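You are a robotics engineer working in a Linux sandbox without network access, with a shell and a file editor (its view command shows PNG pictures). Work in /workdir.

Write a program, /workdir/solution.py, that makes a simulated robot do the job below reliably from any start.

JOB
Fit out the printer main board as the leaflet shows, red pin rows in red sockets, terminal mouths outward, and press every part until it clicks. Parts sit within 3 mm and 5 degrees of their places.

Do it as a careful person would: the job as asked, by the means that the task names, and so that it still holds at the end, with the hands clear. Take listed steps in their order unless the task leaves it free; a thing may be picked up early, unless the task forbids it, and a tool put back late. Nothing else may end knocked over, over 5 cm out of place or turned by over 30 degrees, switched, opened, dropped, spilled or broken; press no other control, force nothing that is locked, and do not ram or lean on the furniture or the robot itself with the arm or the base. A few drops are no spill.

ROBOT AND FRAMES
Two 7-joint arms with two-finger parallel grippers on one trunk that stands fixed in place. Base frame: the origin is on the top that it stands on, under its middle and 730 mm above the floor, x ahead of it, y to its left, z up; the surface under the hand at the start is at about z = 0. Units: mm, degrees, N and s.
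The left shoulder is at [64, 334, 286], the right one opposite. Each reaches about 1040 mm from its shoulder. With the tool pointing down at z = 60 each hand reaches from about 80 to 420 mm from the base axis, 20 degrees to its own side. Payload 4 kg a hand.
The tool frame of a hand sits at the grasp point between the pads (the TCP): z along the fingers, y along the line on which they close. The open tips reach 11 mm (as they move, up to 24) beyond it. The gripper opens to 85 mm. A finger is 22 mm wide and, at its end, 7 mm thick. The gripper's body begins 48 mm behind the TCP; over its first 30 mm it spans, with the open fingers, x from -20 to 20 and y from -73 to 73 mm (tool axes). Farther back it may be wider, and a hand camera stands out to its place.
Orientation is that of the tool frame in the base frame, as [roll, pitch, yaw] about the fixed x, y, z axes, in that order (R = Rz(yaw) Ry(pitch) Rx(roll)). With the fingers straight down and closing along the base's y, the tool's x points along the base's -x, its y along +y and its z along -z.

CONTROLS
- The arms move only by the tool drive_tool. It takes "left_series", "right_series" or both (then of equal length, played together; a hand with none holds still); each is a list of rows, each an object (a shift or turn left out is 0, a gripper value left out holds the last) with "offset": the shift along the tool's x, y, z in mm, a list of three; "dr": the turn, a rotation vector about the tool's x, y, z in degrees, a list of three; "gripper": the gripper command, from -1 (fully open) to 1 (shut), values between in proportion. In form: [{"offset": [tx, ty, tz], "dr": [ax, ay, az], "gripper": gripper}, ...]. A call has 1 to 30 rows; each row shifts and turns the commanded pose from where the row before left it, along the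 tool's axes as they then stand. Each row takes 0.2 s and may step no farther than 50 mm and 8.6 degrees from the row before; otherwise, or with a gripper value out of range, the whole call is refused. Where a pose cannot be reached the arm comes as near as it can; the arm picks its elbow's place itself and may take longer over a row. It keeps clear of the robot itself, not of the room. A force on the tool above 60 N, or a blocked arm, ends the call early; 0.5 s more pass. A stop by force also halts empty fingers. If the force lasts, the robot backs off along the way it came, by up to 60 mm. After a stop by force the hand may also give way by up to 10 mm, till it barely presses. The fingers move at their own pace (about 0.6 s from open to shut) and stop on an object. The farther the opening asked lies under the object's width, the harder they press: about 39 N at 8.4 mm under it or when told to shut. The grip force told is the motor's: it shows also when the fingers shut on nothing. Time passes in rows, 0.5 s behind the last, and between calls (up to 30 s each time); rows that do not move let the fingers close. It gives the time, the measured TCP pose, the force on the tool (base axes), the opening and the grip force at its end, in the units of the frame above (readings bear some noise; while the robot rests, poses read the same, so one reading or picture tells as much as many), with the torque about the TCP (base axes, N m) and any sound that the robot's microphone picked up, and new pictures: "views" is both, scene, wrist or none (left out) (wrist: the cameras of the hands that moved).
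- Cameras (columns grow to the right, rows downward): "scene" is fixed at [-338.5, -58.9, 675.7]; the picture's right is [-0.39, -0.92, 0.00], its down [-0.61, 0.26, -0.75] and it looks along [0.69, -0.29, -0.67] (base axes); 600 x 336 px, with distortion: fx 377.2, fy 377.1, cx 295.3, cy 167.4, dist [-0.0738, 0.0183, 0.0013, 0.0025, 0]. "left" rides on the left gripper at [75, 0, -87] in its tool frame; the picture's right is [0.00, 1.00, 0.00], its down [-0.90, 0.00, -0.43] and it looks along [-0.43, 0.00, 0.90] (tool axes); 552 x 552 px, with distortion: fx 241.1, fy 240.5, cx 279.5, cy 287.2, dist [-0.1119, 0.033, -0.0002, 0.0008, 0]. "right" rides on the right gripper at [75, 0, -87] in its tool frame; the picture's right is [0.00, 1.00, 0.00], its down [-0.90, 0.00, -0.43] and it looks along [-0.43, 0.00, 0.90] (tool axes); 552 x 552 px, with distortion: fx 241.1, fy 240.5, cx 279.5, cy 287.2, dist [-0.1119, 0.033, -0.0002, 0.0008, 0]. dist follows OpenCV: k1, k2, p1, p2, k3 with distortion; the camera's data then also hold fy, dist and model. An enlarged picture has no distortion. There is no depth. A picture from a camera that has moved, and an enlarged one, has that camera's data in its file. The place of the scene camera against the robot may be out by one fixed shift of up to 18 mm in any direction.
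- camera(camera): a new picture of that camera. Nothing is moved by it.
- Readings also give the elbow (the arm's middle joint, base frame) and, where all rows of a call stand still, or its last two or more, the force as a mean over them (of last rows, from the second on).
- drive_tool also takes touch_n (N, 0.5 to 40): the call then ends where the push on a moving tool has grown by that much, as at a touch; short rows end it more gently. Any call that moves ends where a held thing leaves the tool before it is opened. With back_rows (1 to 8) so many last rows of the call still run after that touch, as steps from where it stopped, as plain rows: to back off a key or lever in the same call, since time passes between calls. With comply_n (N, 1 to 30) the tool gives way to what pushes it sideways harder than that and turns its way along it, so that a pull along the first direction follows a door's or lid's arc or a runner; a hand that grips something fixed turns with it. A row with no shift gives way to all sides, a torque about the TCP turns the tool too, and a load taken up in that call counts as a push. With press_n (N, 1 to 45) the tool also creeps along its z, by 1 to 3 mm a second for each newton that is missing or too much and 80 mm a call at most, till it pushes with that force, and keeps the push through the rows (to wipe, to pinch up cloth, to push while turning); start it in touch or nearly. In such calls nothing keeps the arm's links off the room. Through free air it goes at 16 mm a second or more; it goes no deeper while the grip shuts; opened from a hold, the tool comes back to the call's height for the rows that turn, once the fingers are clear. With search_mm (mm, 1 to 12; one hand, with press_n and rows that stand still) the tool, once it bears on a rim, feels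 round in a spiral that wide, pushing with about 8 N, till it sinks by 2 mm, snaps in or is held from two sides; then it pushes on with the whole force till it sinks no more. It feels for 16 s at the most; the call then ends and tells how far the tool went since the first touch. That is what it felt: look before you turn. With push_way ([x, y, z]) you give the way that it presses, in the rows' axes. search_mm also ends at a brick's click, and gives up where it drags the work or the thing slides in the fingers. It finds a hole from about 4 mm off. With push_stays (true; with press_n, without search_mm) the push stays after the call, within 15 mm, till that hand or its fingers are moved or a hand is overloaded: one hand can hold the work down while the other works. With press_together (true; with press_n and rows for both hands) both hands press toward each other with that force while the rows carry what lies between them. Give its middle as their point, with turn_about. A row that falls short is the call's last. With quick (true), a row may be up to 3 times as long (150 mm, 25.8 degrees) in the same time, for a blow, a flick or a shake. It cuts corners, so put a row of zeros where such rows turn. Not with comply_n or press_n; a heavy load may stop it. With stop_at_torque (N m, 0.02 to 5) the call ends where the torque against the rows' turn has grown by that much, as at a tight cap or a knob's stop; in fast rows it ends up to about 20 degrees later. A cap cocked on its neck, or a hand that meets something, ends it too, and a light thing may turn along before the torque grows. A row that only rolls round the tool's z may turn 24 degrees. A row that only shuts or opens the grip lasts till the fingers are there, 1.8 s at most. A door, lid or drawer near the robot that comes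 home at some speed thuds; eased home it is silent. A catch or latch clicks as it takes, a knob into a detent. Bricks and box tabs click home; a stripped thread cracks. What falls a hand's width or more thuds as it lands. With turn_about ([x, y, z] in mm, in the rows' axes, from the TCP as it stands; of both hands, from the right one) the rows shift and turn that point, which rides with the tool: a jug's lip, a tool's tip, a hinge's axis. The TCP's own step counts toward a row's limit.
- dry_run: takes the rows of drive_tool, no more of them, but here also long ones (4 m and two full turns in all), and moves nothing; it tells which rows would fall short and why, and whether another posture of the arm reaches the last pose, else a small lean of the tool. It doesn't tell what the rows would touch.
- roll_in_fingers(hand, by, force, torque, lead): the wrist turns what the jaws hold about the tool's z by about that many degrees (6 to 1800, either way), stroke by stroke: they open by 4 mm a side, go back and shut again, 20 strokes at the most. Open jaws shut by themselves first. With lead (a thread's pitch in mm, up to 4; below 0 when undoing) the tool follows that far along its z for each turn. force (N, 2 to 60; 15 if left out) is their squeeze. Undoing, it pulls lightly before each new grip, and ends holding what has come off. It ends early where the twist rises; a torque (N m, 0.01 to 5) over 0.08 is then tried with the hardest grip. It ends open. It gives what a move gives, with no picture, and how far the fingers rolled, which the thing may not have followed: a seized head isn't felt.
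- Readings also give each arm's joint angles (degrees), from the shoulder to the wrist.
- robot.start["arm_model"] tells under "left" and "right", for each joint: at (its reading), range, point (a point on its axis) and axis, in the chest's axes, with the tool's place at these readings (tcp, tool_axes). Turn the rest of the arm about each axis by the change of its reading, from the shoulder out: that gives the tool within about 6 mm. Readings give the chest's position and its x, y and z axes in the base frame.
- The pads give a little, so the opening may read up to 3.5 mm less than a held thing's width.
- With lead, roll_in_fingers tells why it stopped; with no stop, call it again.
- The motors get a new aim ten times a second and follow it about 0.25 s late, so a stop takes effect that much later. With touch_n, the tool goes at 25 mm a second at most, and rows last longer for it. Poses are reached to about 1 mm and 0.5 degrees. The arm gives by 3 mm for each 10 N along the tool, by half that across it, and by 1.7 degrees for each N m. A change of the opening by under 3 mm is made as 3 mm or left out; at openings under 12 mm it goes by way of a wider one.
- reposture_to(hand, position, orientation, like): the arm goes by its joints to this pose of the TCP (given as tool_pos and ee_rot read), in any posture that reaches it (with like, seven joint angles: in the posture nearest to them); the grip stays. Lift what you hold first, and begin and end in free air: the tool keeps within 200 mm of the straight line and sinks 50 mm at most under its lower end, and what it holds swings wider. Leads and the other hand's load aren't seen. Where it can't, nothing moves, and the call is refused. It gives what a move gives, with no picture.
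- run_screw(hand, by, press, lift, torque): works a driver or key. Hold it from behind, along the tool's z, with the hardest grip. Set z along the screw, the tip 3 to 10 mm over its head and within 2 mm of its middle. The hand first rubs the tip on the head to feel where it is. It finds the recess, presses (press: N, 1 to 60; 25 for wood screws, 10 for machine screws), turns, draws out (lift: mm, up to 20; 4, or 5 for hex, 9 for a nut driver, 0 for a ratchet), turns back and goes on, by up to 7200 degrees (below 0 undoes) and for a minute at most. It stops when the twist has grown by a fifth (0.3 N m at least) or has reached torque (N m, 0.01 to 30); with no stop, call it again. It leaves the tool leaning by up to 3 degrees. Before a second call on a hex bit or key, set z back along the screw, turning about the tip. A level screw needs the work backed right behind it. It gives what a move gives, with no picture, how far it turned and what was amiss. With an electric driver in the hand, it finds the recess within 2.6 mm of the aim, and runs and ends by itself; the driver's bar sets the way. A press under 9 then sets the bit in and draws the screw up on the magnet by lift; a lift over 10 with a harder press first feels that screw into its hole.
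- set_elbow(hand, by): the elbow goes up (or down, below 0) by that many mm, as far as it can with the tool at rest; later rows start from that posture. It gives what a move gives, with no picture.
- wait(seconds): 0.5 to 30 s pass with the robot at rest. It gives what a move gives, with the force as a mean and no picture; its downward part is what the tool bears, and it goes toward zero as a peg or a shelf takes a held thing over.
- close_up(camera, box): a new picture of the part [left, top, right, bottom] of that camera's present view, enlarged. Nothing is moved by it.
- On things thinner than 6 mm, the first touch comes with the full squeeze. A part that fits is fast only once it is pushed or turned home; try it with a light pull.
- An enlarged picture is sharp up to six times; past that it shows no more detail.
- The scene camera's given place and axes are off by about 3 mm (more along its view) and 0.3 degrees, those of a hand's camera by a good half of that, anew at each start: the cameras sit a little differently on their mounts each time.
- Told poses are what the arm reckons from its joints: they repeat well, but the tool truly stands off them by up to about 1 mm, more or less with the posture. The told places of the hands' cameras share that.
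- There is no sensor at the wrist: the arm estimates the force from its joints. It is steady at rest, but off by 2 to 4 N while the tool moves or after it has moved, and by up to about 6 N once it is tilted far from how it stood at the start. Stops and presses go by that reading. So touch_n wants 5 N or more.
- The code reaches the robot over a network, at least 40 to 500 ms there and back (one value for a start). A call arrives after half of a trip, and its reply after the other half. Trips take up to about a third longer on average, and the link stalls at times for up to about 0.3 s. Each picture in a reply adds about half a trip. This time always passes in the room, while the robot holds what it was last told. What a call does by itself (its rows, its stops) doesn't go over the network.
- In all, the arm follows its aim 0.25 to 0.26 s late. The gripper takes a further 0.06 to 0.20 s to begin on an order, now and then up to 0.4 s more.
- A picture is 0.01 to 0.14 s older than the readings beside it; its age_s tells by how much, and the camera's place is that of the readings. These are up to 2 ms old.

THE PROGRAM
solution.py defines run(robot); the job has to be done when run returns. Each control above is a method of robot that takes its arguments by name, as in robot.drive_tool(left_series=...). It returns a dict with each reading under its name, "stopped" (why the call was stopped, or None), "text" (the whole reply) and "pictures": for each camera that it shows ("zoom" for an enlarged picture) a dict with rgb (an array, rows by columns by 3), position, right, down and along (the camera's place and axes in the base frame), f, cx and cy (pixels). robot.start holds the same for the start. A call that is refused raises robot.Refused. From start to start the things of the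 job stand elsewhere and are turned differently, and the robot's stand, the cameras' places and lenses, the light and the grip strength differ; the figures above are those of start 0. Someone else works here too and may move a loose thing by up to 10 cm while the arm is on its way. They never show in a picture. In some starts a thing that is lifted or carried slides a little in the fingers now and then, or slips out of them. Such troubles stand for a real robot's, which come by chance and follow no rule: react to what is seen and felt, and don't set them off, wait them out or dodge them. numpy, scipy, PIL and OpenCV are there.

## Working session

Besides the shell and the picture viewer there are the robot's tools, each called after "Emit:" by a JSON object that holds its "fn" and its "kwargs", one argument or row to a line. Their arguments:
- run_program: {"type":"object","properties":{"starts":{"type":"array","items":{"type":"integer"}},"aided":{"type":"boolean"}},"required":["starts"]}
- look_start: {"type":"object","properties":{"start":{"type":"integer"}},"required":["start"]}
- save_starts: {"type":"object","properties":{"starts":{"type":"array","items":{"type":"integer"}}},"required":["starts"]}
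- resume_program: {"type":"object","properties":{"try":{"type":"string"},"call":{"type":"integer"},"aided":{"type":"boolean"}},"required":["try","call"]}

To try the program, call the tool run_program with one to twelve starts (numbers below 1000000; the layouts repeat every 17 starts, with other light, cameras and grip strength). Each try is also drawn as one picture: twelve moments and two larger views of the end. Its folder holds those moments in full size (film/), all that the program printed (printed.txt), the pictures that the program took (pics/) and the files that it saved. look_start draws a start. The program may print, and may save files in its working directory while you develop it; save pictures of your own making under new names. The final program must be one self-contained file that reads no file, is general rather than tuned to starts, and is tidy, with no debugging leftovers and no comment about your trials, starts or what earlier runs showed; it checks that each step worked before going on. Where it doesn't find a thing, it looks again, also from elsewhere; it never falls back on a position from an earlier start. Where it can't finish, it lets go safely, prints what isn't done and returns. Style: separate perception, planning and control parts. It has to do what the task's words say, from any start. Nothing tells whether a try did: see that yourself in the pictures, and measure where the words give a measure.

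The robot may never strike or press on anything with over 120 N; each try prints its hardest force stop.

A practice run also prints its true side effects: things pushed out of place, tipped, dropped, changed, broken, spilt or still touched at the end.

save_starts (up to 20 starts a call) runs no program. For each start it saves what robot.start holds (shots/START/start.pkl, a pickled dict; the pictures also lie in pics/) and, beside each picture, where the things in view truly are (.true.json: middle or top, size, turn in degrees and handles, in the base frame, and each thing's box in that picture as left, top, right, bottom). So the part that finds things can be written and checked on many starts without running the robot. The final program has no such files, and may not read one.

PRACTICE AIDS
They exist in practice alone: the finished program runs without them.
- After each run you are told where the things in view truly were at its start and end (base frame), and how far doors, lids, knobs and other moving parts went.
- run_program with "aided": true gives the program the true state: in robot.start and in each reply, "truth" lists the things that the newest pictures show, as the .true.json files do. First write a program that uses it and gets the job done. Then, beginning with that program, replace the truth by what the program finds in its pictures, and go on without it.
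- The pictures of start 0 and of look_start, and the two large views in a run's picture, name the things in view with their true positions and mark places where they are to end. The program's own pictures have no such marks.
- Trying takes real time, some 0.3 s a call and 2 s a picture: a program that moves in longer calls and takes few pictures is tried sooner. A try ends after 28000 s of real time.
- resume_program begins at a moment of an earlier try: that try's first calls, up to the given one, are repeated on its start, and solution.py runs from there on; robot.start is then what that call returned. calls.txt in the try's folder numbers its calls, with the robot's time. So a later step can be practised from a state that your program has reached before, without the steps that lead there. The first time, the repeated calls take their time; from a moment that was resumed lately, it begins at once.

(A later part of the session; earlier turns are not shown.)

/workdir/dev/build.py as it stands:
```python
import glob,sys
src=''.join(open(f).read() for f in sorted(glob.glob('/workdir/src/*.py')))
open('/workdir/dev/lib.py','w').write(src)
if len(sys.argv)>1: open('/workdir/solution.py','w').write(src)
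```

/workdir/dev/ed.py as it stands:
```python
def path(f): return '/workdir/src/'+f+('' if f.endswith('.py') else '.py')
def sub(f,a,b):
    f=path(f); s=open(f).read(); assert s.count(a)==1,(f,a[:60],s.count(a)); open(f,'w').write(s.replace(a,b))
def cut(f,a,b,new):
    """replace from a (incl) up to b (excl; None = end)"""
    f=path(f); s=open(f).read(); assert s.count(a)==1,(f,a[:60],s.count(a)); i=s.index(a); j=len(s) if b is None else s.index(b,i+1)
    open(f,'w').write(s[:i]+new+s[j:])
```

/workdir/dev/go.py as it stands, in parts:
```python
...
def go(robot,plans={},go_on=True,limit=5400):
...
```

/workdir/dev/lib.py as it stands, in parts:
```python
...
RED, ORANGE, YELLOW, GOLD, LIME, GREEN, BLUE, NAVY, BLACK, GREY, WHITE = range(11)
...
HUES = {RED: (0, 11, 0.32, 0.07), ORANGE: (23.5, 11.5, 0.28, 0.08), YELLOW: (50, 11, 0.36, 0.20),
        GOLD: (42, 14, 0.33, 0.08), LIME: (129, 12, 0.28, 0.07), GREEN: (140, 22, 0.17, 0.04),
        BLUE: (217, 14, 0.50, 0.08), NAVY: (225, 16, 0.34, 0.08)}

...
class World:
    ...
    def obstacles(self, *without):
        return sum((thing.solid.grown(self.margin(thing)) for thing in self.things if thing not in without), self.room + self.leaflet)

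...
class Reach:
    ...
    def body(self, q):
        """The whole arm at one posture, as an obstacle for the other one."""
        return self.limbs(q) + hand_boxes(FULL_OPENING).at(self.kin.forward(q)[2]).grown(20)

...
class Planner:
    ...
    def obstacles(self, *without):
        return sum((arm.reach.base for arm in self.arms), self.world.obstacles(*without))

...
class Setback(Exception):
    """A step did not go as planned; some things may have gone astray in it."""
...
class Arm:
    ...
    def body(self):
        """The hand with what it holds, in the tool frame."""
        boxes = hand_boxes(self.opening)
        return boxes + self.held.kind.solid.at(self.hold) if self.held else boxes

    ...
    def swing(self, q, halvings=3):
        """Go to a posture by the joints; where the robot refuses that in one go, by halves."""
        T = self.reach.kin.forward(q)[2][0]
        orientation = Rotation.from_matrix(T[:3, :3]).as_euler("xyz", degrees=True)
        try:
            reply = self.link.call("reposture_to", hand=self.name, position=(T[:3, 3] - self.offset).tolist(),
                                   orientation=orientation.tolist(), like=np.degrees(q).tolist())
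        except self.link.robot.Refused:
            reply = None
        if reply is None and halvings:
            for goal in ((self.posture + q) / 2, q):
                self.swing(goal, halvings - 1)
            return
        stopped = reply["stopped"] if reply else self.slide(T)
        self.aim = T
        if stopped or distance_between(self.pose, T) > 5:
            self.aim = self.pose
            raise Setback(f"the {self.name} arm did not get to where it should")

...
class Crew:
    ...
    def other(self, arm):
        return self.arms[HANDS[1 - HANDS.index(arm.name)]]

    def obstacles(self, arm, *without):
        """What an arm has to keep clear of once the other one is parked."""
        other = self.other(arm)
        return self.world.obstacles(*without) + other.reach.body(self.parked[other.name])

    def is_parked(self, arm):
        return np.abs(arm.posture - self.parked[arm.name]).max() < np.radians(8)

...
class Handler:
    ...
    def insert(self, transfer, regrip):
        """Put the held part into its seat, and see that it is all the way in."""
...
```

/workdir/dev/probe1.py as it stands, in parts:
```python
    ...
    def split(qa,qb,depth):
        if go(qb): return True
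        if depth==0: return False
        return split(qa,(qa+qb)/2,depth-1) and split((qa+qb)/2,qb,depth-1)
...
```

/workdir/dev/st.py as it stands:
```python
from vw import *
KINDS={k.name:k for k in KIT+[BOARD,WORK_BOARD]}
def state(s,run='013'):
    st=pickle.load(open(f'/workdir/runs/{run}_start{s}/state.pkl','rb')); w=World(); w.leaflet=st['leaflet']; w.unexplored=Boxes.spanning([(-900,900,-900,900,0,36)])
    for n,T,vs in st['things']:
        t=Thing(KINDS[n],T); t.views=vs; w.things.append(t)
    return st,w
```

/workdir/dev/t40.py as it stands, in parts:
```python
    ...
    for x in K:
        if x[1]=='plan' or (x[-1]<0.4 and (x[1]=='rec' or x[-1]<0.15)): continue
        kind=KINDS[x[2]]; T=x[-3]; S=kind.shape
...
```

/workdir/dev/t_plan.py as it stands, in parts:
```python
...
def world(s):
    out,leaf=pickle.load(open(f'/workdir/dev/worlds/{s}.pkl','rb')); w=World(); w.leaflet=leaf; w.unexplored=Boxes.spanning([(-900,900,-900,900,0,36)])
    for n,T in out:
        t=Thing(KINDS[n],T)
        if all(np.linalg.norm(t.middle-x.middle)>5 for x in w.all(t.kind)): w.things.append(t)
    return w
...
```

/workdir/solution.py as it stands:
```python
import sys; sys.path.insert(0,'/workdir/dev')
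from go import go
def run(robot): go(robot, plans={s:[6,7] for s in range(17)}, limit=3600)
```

```bash
cd /workdir/dev; export OMP_NUM_THREADS=1; sed -i "s/if x\[1\]=='plan' or (/if x[1]=='plan' or x[2] not in KINDS or (/" t40.py; time python3 t40.py 18
```

```text
('fan', 'BLACK') 43 h [  0.   0.  86. 202. 203.] s [0.02 0.03 0.09] v [0.05 0.05 0.15 0.28] like [0.83 0.84 0.92 0.98] [ 21  14 226]
('fan', 'WHITE') 35 h [ -7.  -2. 175. 219. 228.] s [0.01 0.01 0.04] v [0.56 0.57 0.77 1.07] like [0.97 0.97 0.98 0.99] [ 21   0 178]
('fan bridge', 'GREY') 42 h [-24. -24.  11. 224. 228.] s [0.02 0.02 0.08] v [0.22 0.22 0.35 0.59] like [0.11 0.11 0.22 0.62] [21  9 92]
('fan bridge', 'ORANGE') 92 h [18. 19. 23. 32. 33.] s [0.22 0.29 0.76] v [0.6  0.61 0.78 0.97] like [0.21 0.51 0.97 1.  ] [ 21   9 124]
('green terminal', 'BLACK') 1 h [102. 102. 102. 102. 102.] s [0.05 0.05 0.05] v [0.12 0.12 0.12 0.12] like [1. 1. 1. 1.] [ 21  14 128]
('green terminal', 'GREY') 41 h [  6.   8. 129. 214. 222.] s [0.02 0.02 0.06] v [0.15 0.16 0.43 0.74] like [0.   0.   0.41 0.6 ] [21 14 42]
('green terminal', 'LIME') 96 h [114. 117. 129. 136. 137.] s [0.35 0.42 0.55] v [0.16 0.2  0.65 0.81] like [0.11 0.55 0.87 1.  ] [21 13 18]
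('main board', 'BLACK') 112 h [ 20.  25.  95. 180. 191.] s [0.02 0.04 0.14] v [0.02 0.03 0.09 0.3 ] like [0.48 0.76 0.87 0.99] [ 18   9 311]
('main board', 'GREEN') 114 h [115. 117. 140. 146. 149.] s [0.27 0.29 0.5 ] v [0.18 0.22 0.34 0.49] like [0.42 0.46 0.59 0.81] [ 20   4 251]
('main board', 'GREY') 99 h [-40. -14. 199. 269. 270.] s [0.02 0.02 0.05] v [0.32 0.33 0.47 0.76] like [0.58 0.6  0.69 0.89] [ 20   4 251]
('main board', 'LIME') 83 h [116. 117. 125. 132. 135.] s [0.28 0.39 0.77] v [0.06 0.06 0.15 0.63] like [0.17 0.24 0.37 0.69] [ 22   1 170]
('main board', 'ORANGE') 75 h [13. 15. 21. 28. 32.] s [0.67 0.68 0.91] v [0.16 0.17 0.29 0.76] like [0.46 0.5  0.63 0.92] [20  5 30]
('main board', 'RED') 101 h [  0.   1.   2.   4. 223.] s [0.65 0.69 0.85] v [0.06 0.16 0.39 0.73] like [0.26 0.61 0.83 0.98] [ 20   3 410]
('main board', 'YELLOW') 4 h [46. 46. 47. 48. 48.] s [0.75 0.75 0.77] v [0.53 0.53 0.54 0.71] like [1. 1. 1. 1.] [18  0 69]
('orange terminal', 'BLACK') 2 h [179. 179. 185. 190. 190.] s [0.07 0.07 0.13] v [0.06 0.06 0.08 0.1 ] like [1. 1. 1. 1.] [ 18   0 322]
('orange terminal', 'GREY') 35 h [ 14.  16. 175. 223. 223.] s [0.03 0.03 0.07] v [0.2  0.2  0.52 0.68] like [0.42 0.42 0.5  0.6 ] [21  2 55]
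('orange terminal', 'ORANGE') 106 h [16. 17. 24. 30. 32.] s [0.46 0.56 0.77] v [0.23 0.29 0.82 0.98] like [0.84 0.88 1.   1.  ] [ 21  16 157]
('radio module', 'BLACK') 6 h [ 15.  16.  29. 207. 208.] s [0.04 0.04 0.11] v [0.12 0.13 0.16 0.23] like [1. 1. 1. 1.] [18 13 28]
('radio module', 'GREY') 42 h [-25. -22.  37. 248. 270.] s [0.   0.01 0.05] v [0.27 0.43 0.74 1.17] like [0.33 0.53 0.79 0.92] [20  0 63]
('radio module', 'NAVY') 42 h [224. 224. 226. 230. 232.] s [0.28 0.29 0.55] v [0.2  0.27 0.46 0.68] like [0.22 0.27 0.48 0.89] [ 20   1 419]
('radio module', 'RED') 12 h [1. 1. 2. 3. 3.] s [0.75 0.75 0.81] v [0.32 0.35 0.61 0.81] like [1. 1. 1. 1.] [20  0 63]
('red fuse', 'GREY') 249 h [-39.  -9.  35. 217. 267.] s [0.   0.   0.05] v [0.19 0.31 0.6  1.12] like [0.02 0.48 0.67 1.  ] [22 13 13]
('red fuse', 'RED') 267 h [-12.  -2.   2.   7.  39.] s [0.09 0.39 0.77] v [0.06 0.16 0.77 0.97] like [0.   0.74 0.93 1.  ] [22  4 49]
('stepper driver', 'BLACK') 247 h [ -9.  -0.  30. 232. 270.] s [0.   0.02 0.13] v [0.02 0.02 0.18 1.04] like [0.06 0.58 0.9  1.  ] [ 18   9 189]
('stepper driver', 'BLUE') 354 h [  4. 211. 220. 225. 228.] s [0.06 0.54 0.81] v [0.06 0.18 0.53 1.49] like [0.   0.37 0.74 0.93] [ 20  13 208]
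('stepper driver', 'GOLD') 18 h [33. 33. 38. 44. 44.] s [0.61 0.61 0.75] v [0.25 0.26 0.65 1.01] like [0.92 0.94 0.99 1.  ] [ 18   9 385]
('stepper driver', 'RED') 118 h [-2. -2.  2.  5. 11.] s [0.47 0.55 0.81] v [0.15 0.17 0.54 1.13] like [0.49 0.79 0.99 1.  ] [20 16 64]
('stepper driver', 'WHITE') 335 h [-12.   5.  34. 207. 270.] s [0.   0.01 0.07] v [0.09 0.13 0.76 1.29] like [0.   0.   0.24 0.95] [ 20   0 283]
('yellow fuse', 'GREY') 222 h [-12.   0. 170. 217. 252.] s [0.   0.   0.05] v [0.07 0.27 0.62 1.05] like [0.   0.08 0.82 1.  ] [ 18   6 152]
('yellow fuse', 'YELLOW') 243 h [37. 39. 51. 53. 54.] s [0.35 0.58 0.74] v [0.22 0.24 0.83 1.17] like [0.35 0.7  0.91 1.  ] [ 20   1 481]
real	0m58.830s
user	0m57.804s
sys	0m1.595s
```

```bash
cd /workdir; export OMP_NUM_THREADS=1; python3 - <<'E'
import sys; sys.path.insert(0,'dev')
from ed import *
sub('20_view',"LIME: (129, 12, 0.28, 0.07), GREEN: (140, 22, 0.17, 0.04),","LIME: (125, 16, 0.28, 0.07), GREEN: (137, 25, 0.17, 0.04),")
sub('20_view',"BLUE: (217, 14, 0.50, 0.08), NAVY: (225, 16, 0.34, 0.08)}","BLUE: (218, 15, 0.50, 0.08), NAVY: (225, 16, 0.31, 0.08)}")
sub('60_arm','''raise Setback(f"the {self.name} arm did not get to where it should")''','''raise Setback(f"a move of the {self.name} arm ended early: {(stopped or 'it fell short').split(';')[0]}")''')
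sub('65_crew','''        other = self.other(arm)
        return self.world.obstacles(*without) + other.reach.body(self.parked[other.name])
''','''        other = self.other(arm)
        return self.world.obstacles(*without) + other.reach.body(other.posture if self.is_parked(other) else self.parked[other.name])
''')
E
python3 dev/build.py; cd dev; cat t_plan.py | head -50; (timeout 280 python3 t_plan.py q 0 11 > a.txt &  timeout 280 python3 t_plan.py q 4 16 > b.txt; wait); cat a.txt b.txt | cut -c1-200
```

```text
from st import *
from fake import Fake
import time
def world(s):
    out,leaf=pickle.load(open(f'/workdir/dev/worlds/{s}.pkl','rb')); w=World(); w.leaflet=leaf; w.unexplored=Boxes.spanning([(-900,900,-900,900,0,36)])
    for n,T in out:
        t=Thing(KINDS[n],T)
        if all(np.linalg.norm(t.middle-x.middle)>5 for x in w.all(t.kind)): w.things.append(t)
    return w
def lean(T): return np.degrees(np.arccos(min(1,-T[2,2])))*(1 if T[2,0]>0 else -1)
def desc(t):
    g=t.grip.hold; return 't%.0f %s w%.0f s%.0f %.0f>%.0f %s c%.1f'%(np.degrees(np.arccos(np.clip(t.part.pose[2,2],-1,1))),t.arm.name[0]+("" if t.grip.square else " DRAG %.0fmm %.0fdeg"%(distance_between(t.pick.tool,t.put.tool),angle_between(t.pick.tool,t.put.tool)) if isinstance(t,Drag) else " ROUGH tl%.0f"%np.degrees(np.arcsin(t.pick.tool[2,1]))),t.grip.width,np.degrees(np.arccos(min(1,-g[2,2]))),lean(t.pick.tool),lean(t.put.tool),t.seat.carrier.name[-5:] if t.seat else apply(inverse(BENCH),t.goal[:3,3])[:2].round().astype(int),t.cost)
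def play(s,w,quiet=False):
    c=Crew(Fake(s),w); t00=time.time(); n=0; worst=0
    for seat in STEPS:
        out=[]; bad=False
        if not [x for x in w.loose() if x.kind is seat.kind]: continue
        for k in range(8):
            t0=time.time(); t=Planner(c,seat).next_transfer(); worst=max(worst,time.time()-t0)
            if not t:
                bad=True; out.append('NONE '+str([(apply(inverse(BENCH),x.middle).round(),round(np.degrees(np.arccos(np.clip(x.pose[2,2],-1,1))))) for x in w.all(seat.kind) if not x.seat])); break
            n+=1; bad|=bool(t.seat) and t.cost>(23 if seat.slant>45 else 10)
            with w.supposing(t.part,shift(z=-500)):
                way=t.arm.reach.path(t.pick.posture,t.put.posture,c.obstacles(t.arm)+w.unexplored,hand_boxes(t.grip.width)+t.part.kind.solid.at(t.grip.hold))
            top=max(t.arm.reach.kin.forward(q)[2][0][2,3] for q in way) if way else -1; bad|=top<0 or top>220 or not t.grip.square
            out.append(('' if t.part.kind is seat.kind else t.part.kind.name+' ')+desc(t)+' p%d/%.0f %.0fs'%(len(way or []),top,time.time()-t0))
            if t.seat is seat: t.part.pose=t.goal; t.part.seat=seat; break
            t.part.pose=t.goal if t.seat else w.settled(t.part.kind,laid_flat(t.part.kind,t.goal))
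        if not quiet or bad or len(out)>3: print(s,seat.kind.name[:6],' | '.join(out),flush=True)
    print(s,'transfers',n,'time %.0f worst %.0f'%(time.time()-t00,worst),flush=True)
if __name__=='__main__':
    for s in sys.argv[1:]:
        if s!='q': play(int(s),world(s),'q' in sys.argv)
0 transfers 21 time 32 worst 6
11 yellow t87 l DRAG 25mm 0deg w0 s85 -12>-12 [ 423 -153] c65.9 p1/82 3s | t87 r w19 s120 -33>-27 [530 -83] c31.7 p1/80 0s | t87 l w19 s23 64>-23 board c16.7 p4/120 0s
11 transfers 25 time 25 worst 3
4 steppe t104 l ROUGH tl-0 w30 s107 12>12 [102  92] c36.3 p1/80 1s | t104 l w13 s45 59>-45 [151  86] c14.6 p2/90 1s | t0 l w13 s0 -0>0 board c2.9 p2/120 0s
4 red fu t87 r DRAG 25mm 0deg w0 s97 -12>-12 [495  57] c66.5 p0/-1 9s | t87 r w19 s90 -3>-3 [543   6] c26.0 p1/79 1s | t87 r w19 s23 64>-23 board c12.8 p3/90 0s
4 transfers 24 time 57 worst 20
16 transfers 25 time 24 worst 2
```

```bash
cd /workdir; cat > solution.py <<'E'
import sys; sys.path.insert(0,'/workdir/dev')
from go import go
def run(robot): go(robot, limit=10000)
E
cp -r src dev/src_bak7
```

```text
(no output)
```

Emit:
{"fn": "run_program", "kwargs": {
  "starts": [17,18,19,20,21,22,24,28,30,31,32,33],
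  "aided": true
}}

```text
start 17: the program ran to its end; ended at 1243 s after 532 calls; force stops 0; side effects: none; picture: runs/023_start17/film.png
truly, at the start (base frame, mm): printer main board middle [263.0, -249.0, 39.0], turned -45.0 degrees; stepper driver middle [228.0, -79.0, 19.0], turned -162.0 degrees; stepper driver middle [211.0, -18.0, 7.0], turned -24.0 degrees; stepper driver middle [209.0, -110.0, 23.0], turned -45.0 degrees; stepper driver middle [35.0, -202.0, 11.0], turned 105.0 degrees; stepper driver middle [169.0, 15.0, 11.0], turned 43.0 degrees; radio module middle [105.0, -28.0, 19.0], turned -9.0 degrees; board fuse middle [205.0, -341.0, 14.0], turned -173.0 degrees; board fuse middle [327.0, -176.0, 14.0], turned 143.0 degrees; terminal block middle [303.0, -386.0, 19.0], turned 43.0 degrees; terminal block middle [339.0, -335.0, 19.0], turned -79.0 degrees; fan bridge middle [81.0, -180.0, 26.0], turned -45.0 degrees; driver fan middle [227.0, -397.0, 15.0], turned -52.0 degrees; main board leaflet middle [470.0, -93.0, 133.0], turned -50.0 degrees; small work board middle [248.0, -247.0, 11.0], turned -45.0 degrees
truly, at the end (base frame, mm): printer main board middle [263.0, -250.0, 39.0], turned -45.0 degrees; stepper driver middle [280.0, -234.0, 36.0], turned -45.0 degrees; stepper driver middle [297.0, -251.0, 36.0], turned -46.0 degrees; stepper driver middle [246.0, -199.0, 36.0], turned -45.0 degrees; stepper driver middle [313.0, -268.0, 36.0], turned -45.0 degrees; stepper driver middle [263.0, -216.0, 36.0], turned -45.0 degrees; radio module middle [211.0, -235.0, 31.0], turned -45.0 degrees; board fuse middle [246.0, -260.0, 33.0], turned -45.0 degrees; board fuse middle [265.0, -279.0, 33.0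], turned -45.0 degrees; terminal block middle [240.0, -284.0, 34.0], turned -46.0 degrees; terminal block middle [275.0, -311.0, 34.0], turned -45.0 degrees; fan bridge middle [280.0, -234.0, 61.0], turned 135.0 degrees; driver fan middle [280.0, -234.0, 68.0], turned -45.0 degrees; main board leaflet middle [470.0, -93.0, 133.0], turned -50.0 degrees
All parts are fitted.
layout None calls 526 t 1243 cpu 208 real 3751

start 18: the program ran to its end; ended at 1937 s after 891 calls; force stops 0; side effects: none; picture: runs/023_start18/film.png
truly, at the start (base frame, mm): printer main board middle [263.0, -249.0, 39.0], turned -45.0 degrees; stepper driver middle [160.0, -295.0, 19.0], turned -112.0 degrees; stepper driver middle [90.0, -81.0, 19.0], turned 109.0 degrees; stepper driver middle [183.0, -9.0, 11.0], turned 34.0 degrees; stepper driver middle [288.0, -144.0, 19.0], turned 103.0 degrees; stepper driver middle [234.0, -95.0, 19.0], turned -78.0 degrees; radio module middle [216.0, -134.0, 19.0], turned -135.0 degrees; board fuse middle [445.0, -253.0, 2.0], turned -31.0 degrees; board fuse middle [393.0, -329.0, 14.0], turned -134.0 degrees; terminal block middle [209.0, -350.0, 19.0], turned -18.0 degrees; terminal block middle [352.0, -223.0, 19.0], turned -87.0 degrees; fan bridge middle [81.0, -180.0, 26.0], turned -45.0 degrees; driver fan middle [277.0, -406.0, 19.0], turned -94.0 degrees; main board leaflet middle [420.0, -48.0, 133.0], turned -50.0 degrees
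truly, at the end (base frame, mm): printer main board middle [265.0, -252.0, 39.0], turned -45.0 degrees; stepper driver middle [299.0, -252.0, 36.0], turned -45.0 degrees; stepper driver middle [282.0, -235.0, 36.0], turned -46.0 degrees; stepper driver middle [316.0, -269.0, 36.0], turned -45.0 degrees; stepper driver middle [265.0, -218.0, 36.0], turned -45.0 degrees; stepper driver middle [248.0, -201.0, 36.0], turned -45.0 degrees; radio module middle [213.0, -237.0, 31.0], turned -45.0 degrees; board fuse middle [248.0, -262.0, 33.0], turned -45.0 degrees; board fuse middle [267.0, -281.0, 33.0], turned -45.0 degrees; terminal block middle [242.0, -286.0, 34.0], turned -45.0 degrees; terminal block middle [278.0, -313.0, 34.0], turned -45.0 degrees; fan bridge middle [282.0, -235.0, 61.0], turned 135.0 degrees; driver fan middle [282.0, -235.0, 68.0], turned -45.0 degrees; main board leaflet middle [420.0, -48.0, 133.0], turned -50.0 degrees
Setback: the red fuse did not stay in its seat.
Setback: the red fuse did not come along with the finger tips.
Setback: the red fuse is not where it was.
Setback: the red fuse is not where it was.
Setback: there is no way to take the red fuse.
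Setback: there is no way to take the red fuse.
Setback: the red fuse is not where it was.
Setback: the yellow fuse is not where it was.
Setback: there is no room to put the green terminal as it is held.
Setback: the fan bridge is not home in its seat.
All parts are fitted.
layout None calls 888 t 1937 cpu 281 real 5930

start 19: the program ran to its end; ended at 1646 s after 645 calls; force stops 0; side effects: none; picture: runs/023_start19/film.png
truly, at the start (base frame, mm): printer main board middle [263.0, -249.0, 39.0], turned -45.0 degrees; stepper driver middle [156.0, -158.0, 19.0], turned -132.0 degrees; stepper driver middle [253.0, -85.0, 12.0], turned 45.0 degrees; stepper driver middle [222.0, -134.0, 19.0], turned -164.0 degrees; stepper driver middle [152.0, -77.0, 19.0], turned -147.0 degrees; stepper driver middle [174.0, -123.0, 19.0], turned -86.0 degrees; radio module middle [301.0, -151.0, 19.0], turned 123.0 degrees; board fuse middle [412.0, -314.0, 14.0], turned -123.0 degrees; board fuse middle [230.0, -418.0, 2.0], turned 38.0 degrees; terminal block middle [416.0, -233.0, 11.0], turned 153.0 degrees; terminal block middle [247.0, -381.0, 19.0], turned 76.0 degrees; fan bridge middle [81.0, -180.0, 26.0], turned -45.0 degrees; driver fan middle [150.0, -313.0, 17.0], turned 145.0 degrees; main board leaflet middle [437.0, -79.0, 133.0], turned -48.0 degrees; small work board middle [248.0, -247.0, 11.0], turned -45.0 degrees
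truly, at the end (base frame, mm): printer main board middle [264.0, -253.0, 39.0], turned -45.0 degrees; stepper driver middle [298.0, -252.0, 36.0], turned -45.0 degrees; stepper driver middle [247.0, -202.0, 36.0], turned -45.0 degrees; stepper driver middle [264.0, -219.0, 36.0], turned -45.0 degrees; stepper driver middle [315.0, -269.0, 36.0], turned -45.0 degrees; stepper driver middle [281.0, -236.0, 36.0], turned -45.0 degrees; radio module middle [212.0, -238.0, 31.0], turned -45.0 degrees; board fuse middle [247.0, -263.0, 33.0], turned -45.0 degrees; board fuse middle [266.0, -282.0, 34.0], turned -45.0 degrees; terminal block middle [241.0, -286.0, 34.0], turned -45.0 degrees; terminal block middle [276.0, -313.0, 34.0], turned -45.0 degrees; fan bridge middle [281.0, -236.0, 61.0], turned 135.0 degrees; driver fan middle [281.0, -236.0, 68.0], turned -135.0 degrees; main board leaflet middle [437.0, -79.0, 133.0], turned -48.0 degrees
Setback: the stepper driver is not where it was.
All parts are fitted.
layout None calls 641 t 1645 cpu 195 real 4792

start 20: the program ran to its end; ended at 1441 s after 648 calls; force stops 0; side effects: none; picture: runs/023_start20/film.png
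truly, at the start (base frame, mm): printer main board middle [263.0, -249.0, 39.0], turned -45.0 degrees; stepper driver middle [105.0, -8.0, 11.0], turned -99.0 degrees; stepper driver middle [226.0, -107.0, 19.0], turned 160.0 degrees; stepper driver middle [201.0, -36.0, 12.0], turned 55.0 degrees; stepper driver middle [127.0, -89.0, 19.0], turned 147.0 degrees; stepper driver middle [173.0, 8.0, 9.0], turned 20.0 degrees; radio module middle [162.0, -148.0, 19.0], turned -83.0 degrees; board fuse middle [320.0, -186.0, 14.0], turned -50.0 degrees; board fuse middle [232.0, -326.0, 14.0], turned -131.0 degrees; terminal block middle [326.0, -411.0, 19.0], turned 127.0 degrees; terminal block middle [157.0, -374.0, 7.0], turned 90.0 degrees; fan bridge middle [81.0, -180.0, 26.0], turned -45.0 degrees; driver fan middle [232.0, -447.0, 7.0], turned -70.0 degrees; main board leaflet middle [467.0, -137.0, 133.0], turned -42.0 degrees; small work board middle [247.0, -247.0, 11.0], turned -45.0 degrees
truly, at the end (base frame, mm): printer main board middle [266.0, -250.0, 39.0], turned -45.0 degrees; stepper driver middle [317.0, -267.0, 36.0], turned -45.0 degrees; stepper driver middle [266.0, -216.0, 36.0], turned -45.0 degrees; stepper driver middle [249.0, -199.0, 36.0], turned -45.0 degrees; stepper driver middle [283.0, -233.0, 36.0], turned -45.0 degrees; stepper driver middle [300.0, -250.0, 36.0], turned -45.0 degrees; radio module middle [214.0, -235.0, 31.0], turned -45.0 degrees; board fuse middle [249.0, -260.0, 33.0], turned -45.0 degrees; board fuse middle [268.0, -279.0, 34.0], turned -45.0 degrees; terminal block middle [243.0, -284.0, 34.0], turned -45.0 degrees; terminal block middle [278.0, -311.0, 34.0], turned -45.0 degrees; fan bridge middle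 [283.0, -233.0, 61.0], turned 135.0 degrees; driver fan middle [283.0, -233.0, 68.0], turned 45.0 degrees; main board leaflet middle [467.0, -137.0, 133.0], turned -42.0 degrees
All parts are fitted.
layout None calls 641 t 1441 cpu 184 real 4267

start 21: the program ran to its end; ended at 1785 s after 723 calls; force stops 0; side effects: none; picture: runs/023_start21/film.png
truly, at the start (base frame, mm): printer main board middle [256.0, -239.0, 39.0], turned -46.0 degrees; stepper driver middle [110.0, -28.0, 19.0], turned -165.0 degrees; stepper driver middle [167.0, -50.0, 19.0], turned 5.0 degrees; stepper driver middle [14.0, -179.0, 11.0], turned 80.0 degrees; stepper driver middle [-17.0, -148.0, 12.0], turned -137.0 degrees; radio module middle [106.0, -96.0, 19.0], turned -117.0 degrees; board fuse middle [406.0, -305.0, 14.0], turned -63.0 degrees; board fuse middle [339.0, -319.0, 14.0], turned 60.0 degrees; terminal block middle [250.0, -350.0, 19.0], turned -146.0 degrees; terminal block middle [371.0, -248.0, 19.0], turned -117.0 degrees; fan bridge middle [75.0, -168.0, 26.0], turned -46.0 degrees; driver fan middle [260.0, -435.0, 15.0], turned -32.0 degrees; main board leaflet middle [437.0, -77.0, 133.0], turned -43.0 degrees
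truly, at the end (base frame, mm): printer main board middle [259.0, -241.0, 39.0], turned -46.0 degrees; stepper driver middle [276.0, -225.0, 36.0], turned -46.0 degrees; stepper driver middle [259.0, -208.0, 36.0], turned -46.0 degrees; stepper driver middle [242.0, -190.0, 36.0], turned -46.0 degrees; stepper driver middle [293.0, -242.0, 36.0], turned -46.0 degrees; stepper driver middle [309.0, -259.0, 36.0], turned -46.0 degrees; radio module middle [207.0, -226.0, 31.0], turned -46.0 degrees; board fuse middle [241.0, -251.0, 33.0], turned 134.0 degrees; board fuse middle [260.0, -271.0, 34.0], turned -46.0 degrees; terminal block middle [235.0, -275.0, 34.0], turned -46.0 degrees; terminal block middle [270.0, -302.0, 34.0], turned -46.0 degrees; fan bridge middle [276.0, -225.0, 61.0], turned 134.0 degrees; driver fan middle [276.0, -225.0, 68.0], turned -46.0 degrees; main board leaflet middle [437.0, -77.0, 133.0], turned -43.0 degrees
Setback: the stepper driver is not where it was.
Setback: there is no room to put the stepper driver as it is held.
Setback: a move of the right arm ended early: stopped (right hand): the held thing left the tool.
Setback: the red fuse is not where it was.
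Setback: the red fuse is not in the fingers as it should be.
All parts are fitted.
layout None calls 719 t 1785 cpu 230 real 5052

start 22: the program ran to its end; ended at 1405 s after 608 calls; force stops 0; side effects: none; picture: runs/023_start22/film.png
truly, at the start (base frame, mm): printer main board middle [263.0, -249.0, 39.0], turned -45.0 degrees; stepper driver middle [252.0, -122.0, 19.0], turned -102.0 degrees; stepper driver middle [83.0, -265.0, 9.0], turned 127.0 degrees; stepper driver middle [110.0, 19.0, 9.0], turned 167.0 degrees; stepper driver middle [83.0, -106.0, 19.0], turned 54.0 degrees; stepper driver middle [204.0, -82.0, 19.0], turned -23.0 degrees; radio module middle [180.0, -29.0, 12.0], turned 43.0 degrees; board fuse middle [270.0, -469.0, 2.0], turned -20.0 degrees; board fuse middle [321.0, -404.0, 14.0], turned 86.0 degrees; terminal block middle [428.0, -276.0, 19.0], turned -154.0 degrees; terminal block middle [384.0, -243.0, 19.0], turned -161.0 degrees; fan bridge middle [81.0, -180.0, 26.0], turned -45.0 degrees; driver fan middle [170.0, -369.0, 7.0], turned -87.0 degrees; main board leaflet middle [430.0, -72.0, 133.0], turned -42.0 degrees; small work board middle [248.0, -247.0, 11.0], turned -45.0 degrees
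truly, at the end (base frame, mm): printer main board middle [264.0, -251.0, 39.0], turned -46.0 degrees; stepper driver middle [264.0, -217.0, 36.0], turned -46.0 degrees; stepper driver middle [314.0, -269.0, 36.0], turned -46.0 degrees; stepper driver middle [298.0, -252.0, 36.0], turned -46.0 degrees; stepper driver middle [281.0, -235.0, 36.0], turned -47.0 degrees; stepper driver middle [248.0, -200.0, 36.0], turned -46.0 degrees; radio module middle [212.0, -235.0, 30.0], turned -46.0 degrees; board fuse middle [246.0, -261.0, 33.0], turned -46.0 degrees; board fuse middle [265.0, -280.0, 33.0], turned -46.0 degrees; terminal block middle [240.0, -285.0, 34.0], turned -46.0 degrees; terminal block middle [275.0, -312.0, 34.0], turned -46.0 degrees; fan bridge middle [281.0, -235.0, 61.0], turned -46.0 degrees; driver fan middle [281.0, -235.0, 68.0], turned -136.0 degrees; main board leaflet middle [430.0, -72.0, 133.0], turned -42.0 degrees
Setback: a move of the left arm ended early: stopped (left hand): the held thing left the tool.
Setback: a move of the left arm ended early: stopped (left hand): the held thing left the tool.
Setback: there is no way to take the stepper driver.
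All parts are fitted.
layout None calls 603 t 1405 cpu 219 real 4147

start 24: the program ran to its end; ended at 1755 s after 716 calls; force stops 0; side effects: none; picture: runs/023_start24/film.png
truly, at the start (base frame, mm): printer main board middle [272.0, -236.0, 39.0], turned -45.0 degrees; stepper driver middle [148.0, -138.0, 19.0], turned 54.0 degrees; stepper driver middle [93.0, -251.0, 9.0], turned -32.0 degrees; stepper driver middle [131.0, 21.0, 11.0], turned -96.0 degrees; stepper driver middle [179.0, -56.0, 19.0], turned -156.0 degrees; radio module middle [241.0, -94.0, 19.0], turned -147.0 degrees; board fuse middle [341.0, -185.0, 14.0], turned -78.0 degrees; board fuse middle [375.0, -346.0, 14.0], turned 115.0 degrees; terminal block middle [165.0, -365.0, 7.0], turned -85.0 degrees; terminal block middle [206.0, -412.0, 7.0], turned 28.0 degrees; fan bridge middle [90.0, -168.0, 26.0], turned -45.0 degrees; driver fan middle [244.0, -354.0, 19.0], turned -25.0 degrees; main board leaflet middle [435.0, -53.0, 133.0], turned -38.0 degrees; small work board middle [256.0, -234.0, 11.0], turned -45.0 degrees
truly, at the end (base frame, mm): printer main board middle [284.0, -267.0, 39.0], turned -45.0 degrees; stepper driver middle [267.0, -216.0, 36.0], turned -45.0 degrees; stepper driver middle [284.0, -233.0, 36.0], turned -45.0 degrees; stepper driver middle [318.0, -267.0, 36.0], turned -45.0 degrees; stepper driver middle [301.0, -250.0, 36.0], turned -45.0 degrees; stepper driver middle [335.0, -284.0, 36.0], turned -45.0 degrees; radio module middle [232.0, -252.0, 31.0], turned -45.0 degrees; board fuse middle [267.0, -277.0, 33.0], turned -45.0 degrees; board fuse middle [286.0, -296.0, 33.0], turned -45.0 degrees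; terminal block middle [261.0, -301.0, 34.0], turned -45.0 degrees; terminal block middle [296.0, -328.0, 34.0], turned -46.0 degrees; fan bridge middle [301.0, -250.0, 61.0], turned 135.0 degrees; driver fan middle [301.0, -250.0, 68.0], turned -45.0 degrees; main board leaflet middle [435.0, -53.0, 133.0], turned -38.0 degrees
Setback: a move of the left arm ended early: stopped (left hand): the held thing left the tool.
Setback: a move of the right arm ended early: stopped (right hand): the held thing left the tool.
Setback: a move of the right arm ended early: stopped (right hand): the held thing left the tool.
Setback: a move of the right arm ended early: stopped (right hand): the held thing left the tool.
All parts are fitted.
layout None calls 709 t 1755 cpu 215 real 4990

start 28: the program ran to its end; ended at 1850 s after 782 calls; force stops 0; side effects: none; picture: runs/023_start28/film.png
truly, at the start (base frame, mm): printer main board middle [279.0, -194.0, 39.0], turned 133.0 degrees; stepper driver middle [144.0, 36.0, 9.0], turned 67.0 degrees; stepper driver middle [137.0, -27.0, 19.0], turned -58.0 degrees; stepper driver middle [184.0, -115.0, 19.0], turned 0.0 degrees; stepper driver middle [124.0, -134.0, 19.0], turned -46.0 degrees; stepper driver middle [175.0, -44.0, 19.0], turned -124.0 degrees; radio module middle [165.0, -279.0, 19.0], turned 30.0 degrees; board fuse middle [204.0, -256.0, 14.0], turned 31.0 degrees; board fuse middle [207.0, -382.0, 2.0], turned -158.0 degrees; terminal block middle [226.0, -337.0, 19.0], turned -75.0 degrees; terminal block middle [332.0, -293.0, 19.0], turned 30.0 degrees; fan bridge middle [81.0, -180.0, 26.0], turned -45.0 degrees; driver fan middle [233.0, -439.0, 7.0], turned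 -176.0 degrees; main board leaflet middle [457.0, -101.0, 133.0], turned -45.0 degrees; small work board middle [248.0, -247.0, 11.0], turned -45.0 degrees
truly, at the end (base frame, mm): printer main board middle [280.0, -199.0, 39.0], turned 133.0 degrees; stepper driver middle [279.0, -233.0, 36.0], turned 133.0 degrees; stepper driver middle [246.0, -198.0, 36.0], turned 133.0 degrees; stepper driver middle [230.0, -180.0, 36.0], turned 133.0 degrees; stepper driver middle [295.0, -250.0, 36.0], turned 133.0 degrees; stepper driver middle [262.0, -215.0, 36.0], turned 133.0 degrees; radio module middle [331.0, -216.0, 31.0], turned 133.0 degrees; board fuse middle [298.0, -190.0, 33.0], turned 133.0 degrees; board fuse middle [190.0, -391.0, 2.0], turned 156.0 degrees; terminal block middle [304.0, -166.0, 34.0], turned 133.0 degrees; terminal block middle [269.0, -138.0, 34.0], turned 133.0 degrees; fan bridge middle [262.0, -215.0, 61.0], turned 133.0 degrees; driver fan middle [262.0, -215.0, 68.0], turned 133.0 degrees; main board leaflet middle [516.0, -30.0, 133.0], turned -43.0 degrees
Setback: the stepper driver did not come up with the fingers.
Setback: a move of the left arm ended early: stopped (left hand): the held thing left the tool.
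Setback: the yellow fuse did not come along with the finger tips.
Setback: the yellow fuse did not come along with the finger tips.
Setback: there is no room to put the orange terminal as it is held.
Not fitted: yellow fuse.
layout None calls 780 t 1850 cpu 346 real 5236

start 30: the program ran to its end; ended at 1978 s after 854 calls; force stops 0; side effects: none; picture: runs/023_start30/film.png
truly, at the start (base frame, mm): printer main board middle [234.0, -451.0, 33.0], turned -41.0 degrees; stepper driver middle [165.0, 12.0, 11.0], turned 44.0 degrees; stepper driver middle [303.0, -151.0, 19.0], turned 64.0 degrees; stepper driver middle [178.0, -263.0, 19.0], turned -67.0 degrees; stepper driver middle [60.0, -223.0, 11.0], turned 98.0 degrees; stepper driver middle [24.0, -222.0, 7.0], turned -102.0 degrees; radio module middle [215.0, -92.0, 19.0], turned -78.0 degrees; board fuse middle [250.0, -308.0, 14.0], turned -102.0 degrees; board fuse middle [320.0, -243.0, 14.0], turned -39.0 degrees; terminal block middle [368.0, -256.0, 19.0], turned 2.0 degrees; terminal block middle [165.0, -344.0, 7.0], turned -177.0 degrees; fan bridge middle [85.0, -176.0, 26.0], turned -45.0 degrees; driver fan middle [293.0, -370.0, 19.0], turned -145.0 degrees; main board leaflet middle [422.0, -82.0, 133.0], turned -46.0 degrees
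truly, at the end (base frame, mm): printer main board middle [245.0, -526.0, 32.0], turned -2.0 degrees; stepper driver middle [198.0, -500.0, 29.0], turned -3.0 degrees; stepper driver middle [246.0, -502.0, 31.0], turned -2.0 degrees; stepper driver middle [222.0, -501.0, 30.0], turned -3.0 degrees; radio module middle [197.0, -550.0, 22.0], turned -2.0 degrees; board fuse middle [239.0, -544.0, 26.0], turned -2.0 degrees; board fuse middle [266.0, -545.0, 28.0], turned -2.0 degrees; terminal block middle [251.0, -566.0, 26.0], turned -2.0 degrees; terminal block middle [296.0, -562.0, 28.0], turned -2.0 degrees; fan bridge middle [244.0, -503.0, 56.0], turned 178.0 degrees; driver fan middle [244.0, -503.0, 63.0], turned 178.0 degrees; main board leaflet middle [422.0, -82.0, 133.0], turned -46.0 degrees
Setback: the main board is not where it seemed to be.
Setback: no free way for the right arm.
Setback: no free way for the right arm.
Setback: no free way for the right arm.
Setback: a move of the right arm ended early: stopped (right hand): the held thing left the tool.
Setback: the radio module is not home in its seat.
Setback: the fan has slid in the fingers.
All parts are fitted.
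layout None calls 846 t 1978 cpu 315 real 5663

start 31: the program ran to its end; ended at 1332 s after 608 calls; force stops 0; side effects: none; picture: runs/023_start31/film.png
truly, at the start (base frame, mm): printer main board middle [298.0, -229.0, 39.0], turned -45.0 degrees; stepper driver middle [167.0, 35.0, 13.0], turned 135.0 degrees; stepper driver middle [189.0, -266.0, 19.0], turned 165.0 degrees; stepper driver middle [187.0, -11.0, 19.0], turned -20.0 degrees; stepper driver middle [247.0, -59.0, 19.0], turned -143.0 degrees; stepper driver middle [311.0, -72.0, 7.0], turned 46.0 degrees; radio module middle [198.0, -136.0, 19.0], turned -45.0 degrees; board fuse middle [353.0, -334.0, 14.0], turned 105.0 degrees; board fuse middle [230.0, -292.0, 14.0], turned 153.0 degrees; terminal block middle [374.0, -181.0, 19.0], turned -107.0 degrees; terminal block middle [214.0, -357.0, 7.0], turned 166.0 degrees; fan bridge middle [116.0, -160.0, 26.0], turned -45.0 degrees; driver fan middle [261.0, -393.0, 14.0], turned -76.0 degrees; main board leaflet middle [490.0, -90.0, 133.0], turned -43.0 degrees; small work board middle [282.0, -228.0, 11.0], turned -45.0 degrees
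truly, at the end (base frame, mm): printer main board middle [299.0, -231.0, 39.0], turned -45.0 degrees; stepper driver middle [350.0, -248.0, 36.0], turned -45.0 degrees; stepper driver middle [333.0, -231.0, 36.0], turned -45.0 degrees; stepper driver middle [316.0, -214.0, 36.0], turned -45.0 degrees; stepper driver middle [283.0, -180.0, 36.0], turned -45.0 degrees; stepper driver middle [300.0, -197.0, 36.0], turned -45.0 degrees; radio module middle [248.0, -216.0, 31.0], turned -46.0 degrees; board fuse middle [283.0, -241.0, 33.0], turned -45.0 degrees; board fuse middle [301.0, -260.0, 33.0], turned -45.0 degrees; terminal block middle [277.0, -265.0, 34.0], turned -45.0 degrees; terminal block middle [312.0, -292.0, 34.0], turned -45.0 degrees; fan bridge middle [316.0, -214.0, 61.0], turned -45.0 degrees; driver fan middle [316.0, -214.0, 68.0], turned -45.0 degrees; main board leaflet middle [491.0, -89.0, 133.0], turned -43.0 degrees
Setback: a move of the right arm ended early: stopped (right hand): the held thing left the tool.
Setback: the fan bridge has slid in the fingers.
All parts are fitted.
layout None calls 604 t 1332 cpu 197 real 3955

start 32: the program ran to its end; ended at 1632 s after 672 calls; force stops 0; side effects: none; picture: runs/023_start32/film.png
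truly, at the start (base frame, mm): printer main board middle [263.0, -249.0, 39.0], turned -45.0 degrees; stepper driver middle [111.0, -40.0, 19.0], turned -4.0 degrees; stepper driver middle [159.0, 20.0, 7.0], turned 13.0 degrees; stepper driver middle [275.0, -112.0, 11.0], turned 44.0 degrees; stepper driver middle [174.0, -104.0, 19.0], turned 37.0 degrees; stepper driver middle [86.0, -87.0, 19.0], turned -55.0 degrees; radio module middle [173.0, -41.0, 19.0], turned 116.0 degrees; board fuse middle [401.0, -226.0, 2.0], turned 20.0 degrees; board fuse middle [366.0, -372.0, 14.0], turned 20.0 degrees; terminal block middle [341.0, -200.0, 19.0], turned 104.0 degrees; terminal block middle [218.0, -434.0, 7.0], turned -83.0 degrees; fan bridge middle [81.0, -180.0, 26.0], turned -45.0 degrees; driver fan middle [280.0, -482.0, 7.0], turned 18.0 degrees; main board leaflet middle [510.0, -177.0, 133.0], turned -46.0 degrees; small work board middle [248.0, -247.0, 11.0], turned -45.0 degrees
truly, at the end (base frame, mm): printer main board middle [264.0, -252.0, 39.0], turned -45.0 degrees; stepper driver middle [265.0, -218.0, 36.0], turned -45.0 degrees; stepper driver middle [298.0, -252.0, 36.0], turned -45.0 degrees; stepper driver middle [315.0, -269.0, 36.0], turned -45.0 degrees; stepper driver middle [248.0, -201.0, 36.0], turned -45.0 degrees; stepper driver middle [281.0, -235.0, 36.0], turned -45.0 degrees; radio module middle [213.0, -237.0, 31.0], turned -45.0 degrees; board fuse middle [401.0, -226.0, 2.0], turned 20.0 degrees; board fuse middle [266.0, -281.0, 33.0], turned -45.0 degrees; terminal block middle [242.0, -285.0, 34.0], turned -45.0 degrees; terminal block middle [277.0, -312.0, 34.0], turned -46.0 degrees; fan bridge middle [281.0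, -235.0, 61.0], turned 135.0 degrees; driver fan middle [281.0, -235.0, 68.0], turned 45.0 degrees
Setback: the red fuse is not where it was.
Setback: the red fuse is not where it was.
Setback: the red fuse is not where it was.
Setback: the red fuse is not where it was.
Setback: the red fuse is not where it was.
Setback: the red fuse is not where it was.
Setback: the red fuse is not where it was.
Setback: the red fuse is not where it was.
Not fitted: red fuse.
layout None calls 668 t 1632 cpu 233 real 4674

start 33: the program ran to its end; ended at 3437 s after 1430 calls; force stops 0; side effects: main driver5 on the floor; picture: runs/023_start33/film.png
truly, at the start (base frame, mm): printer main board middle [203.0, -421.0, 33.0], turned 134.0 degrees; stepper driver middle [178.0, -31.0, 19.0], turned -152.0 degrees; stepper driver middle [105.0, -57.0, 19.0], turned -8.0 degrees; stepper driver middle [142.0, -74.0, 19.0], turned -147.0 degrees; stepper driver middle [252.0, -126.0, 19.0], turned -34.0 degrees; stepper driver middle [139.0, 45.0, 9.0], turned 112.0 degrees; radio module middle [207.0, -177.0, 19.0], turned -122.0 degrees; board fuse middle [372.0, -324.0, 14.0], turned -54.0 degrees; board fuse middle [334.0, -239.0, 14.0], turned 125.0 degrees; terminal block middle [228.0, -281.0, 19.0], turned 39.0 degrees; terminal block middle [469.0, -299.0, 12.0], turned 32.0 degrees; fan bridge middle [81.0, -180.0, 26.0], turned -45.0 degrees; driver fan middle [302.0, -366.0, 19.0], turned -107.0 degrees; main board leaflet middle [443.0, -95.0, 133.0], turned -45.0 degrees; small work board middle [248.0, -247.0, 11.0], turned -45.0 degrees
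truly, at the end (base frame, mm): printer main board middle [214.0, -421.0, 34.0], turned 143.0 degrees; stepper driver middle [200.0, -440.0, 29.0], turned 143.0 degrees; stepper driver middle [219.0, -454.0, 29.0], turned 143.0 degrees; stepper driver middle [181.0, -425.0, 28.0], turned 143.0 degrees; stepper driver middle [239.0, -468.0, 29.0], turned 143.0 degrees; stepper driver middle [-188.0, -352.0, -723.0], turned 136.0 degrees; radio module middle [268.0, -427.0, 31.0], turned 143.0 degrees; board fuse middle [230.0, -408.0, 31.0], turned -37.0 degrees; board fuse middle [208.0, -392.0, 31.0], turned -37.0 degrees; terminal block middle [232.0, -384.0, 34.0], turned 143.0 degrees; terminal block middle [193.0, -362.0, 33.0], turned 143.0 degrees; fan bridge middle [158.0, -99.0, 17.0], turned -120.0 degrees; driver fan middle [302.0, -366.0, 19.0], turned -107.0 degrees; main board leaflet middle [443.0, -95.0, 133.0], turned -45.0 degrees
Setback: a move of the right arm ended early: stopped (right hand): the held thing left the tool.
Setback: no stepper driver shows.
Setback: no stepper driver shows.
Setback: no stepper driver shows.
Setback: no stepper driver shows.
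Setback: no stepper driver shows.
Setback: no stepper driver shows.
Setback: no stepper driver shows.
Setback: no stepper driver shows.
Setback: a move of the right arm ended early: stopped (right hand): the held thing left the tool.
Setback: a move of the left arm ended early: stopped (left hand): the held thing left the tool.
Setback: there is no room to put the orange terminal as it is held.
Setback: there is no room to press the orange terminal.
Setback: there is no room to press the orange terminal.
Setback: there is no room to press the orange terminal.
Setback: there is no room to press the orange terminal.
Setback: the main board is not where it was.
ve
    arm.swing(q)
    ~~~~~~~~~^^^
  File "/workdir/dev/lib.py", line 2210, in swing
    reply = self.link.call("reposture_to", hand=self.name, position=(T[:3, 3] - self.offset).tolist(),
                           orientation=orientation.tolist(), like=np.degrees(q).tolist())
  File "/workdir/dev/log.py", line 12, in call2
    r=call(c,**k); s.n+=1
  File "/workdir/dev/log.py", line 28, in call2
    if time.time()-s.t0>s.limit: s.limit=1e9; raise TimeoutError('real time limit')
                                              ^^^^^^^^^^^^^^^^^^^^^^^^^^^^^^^^^^^^^
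TimeoutError: real time limit

Not fitted: stepper driver, fan bridge, fan.
layout None calls 1419 t 3437 cpu 575 real 10015
```

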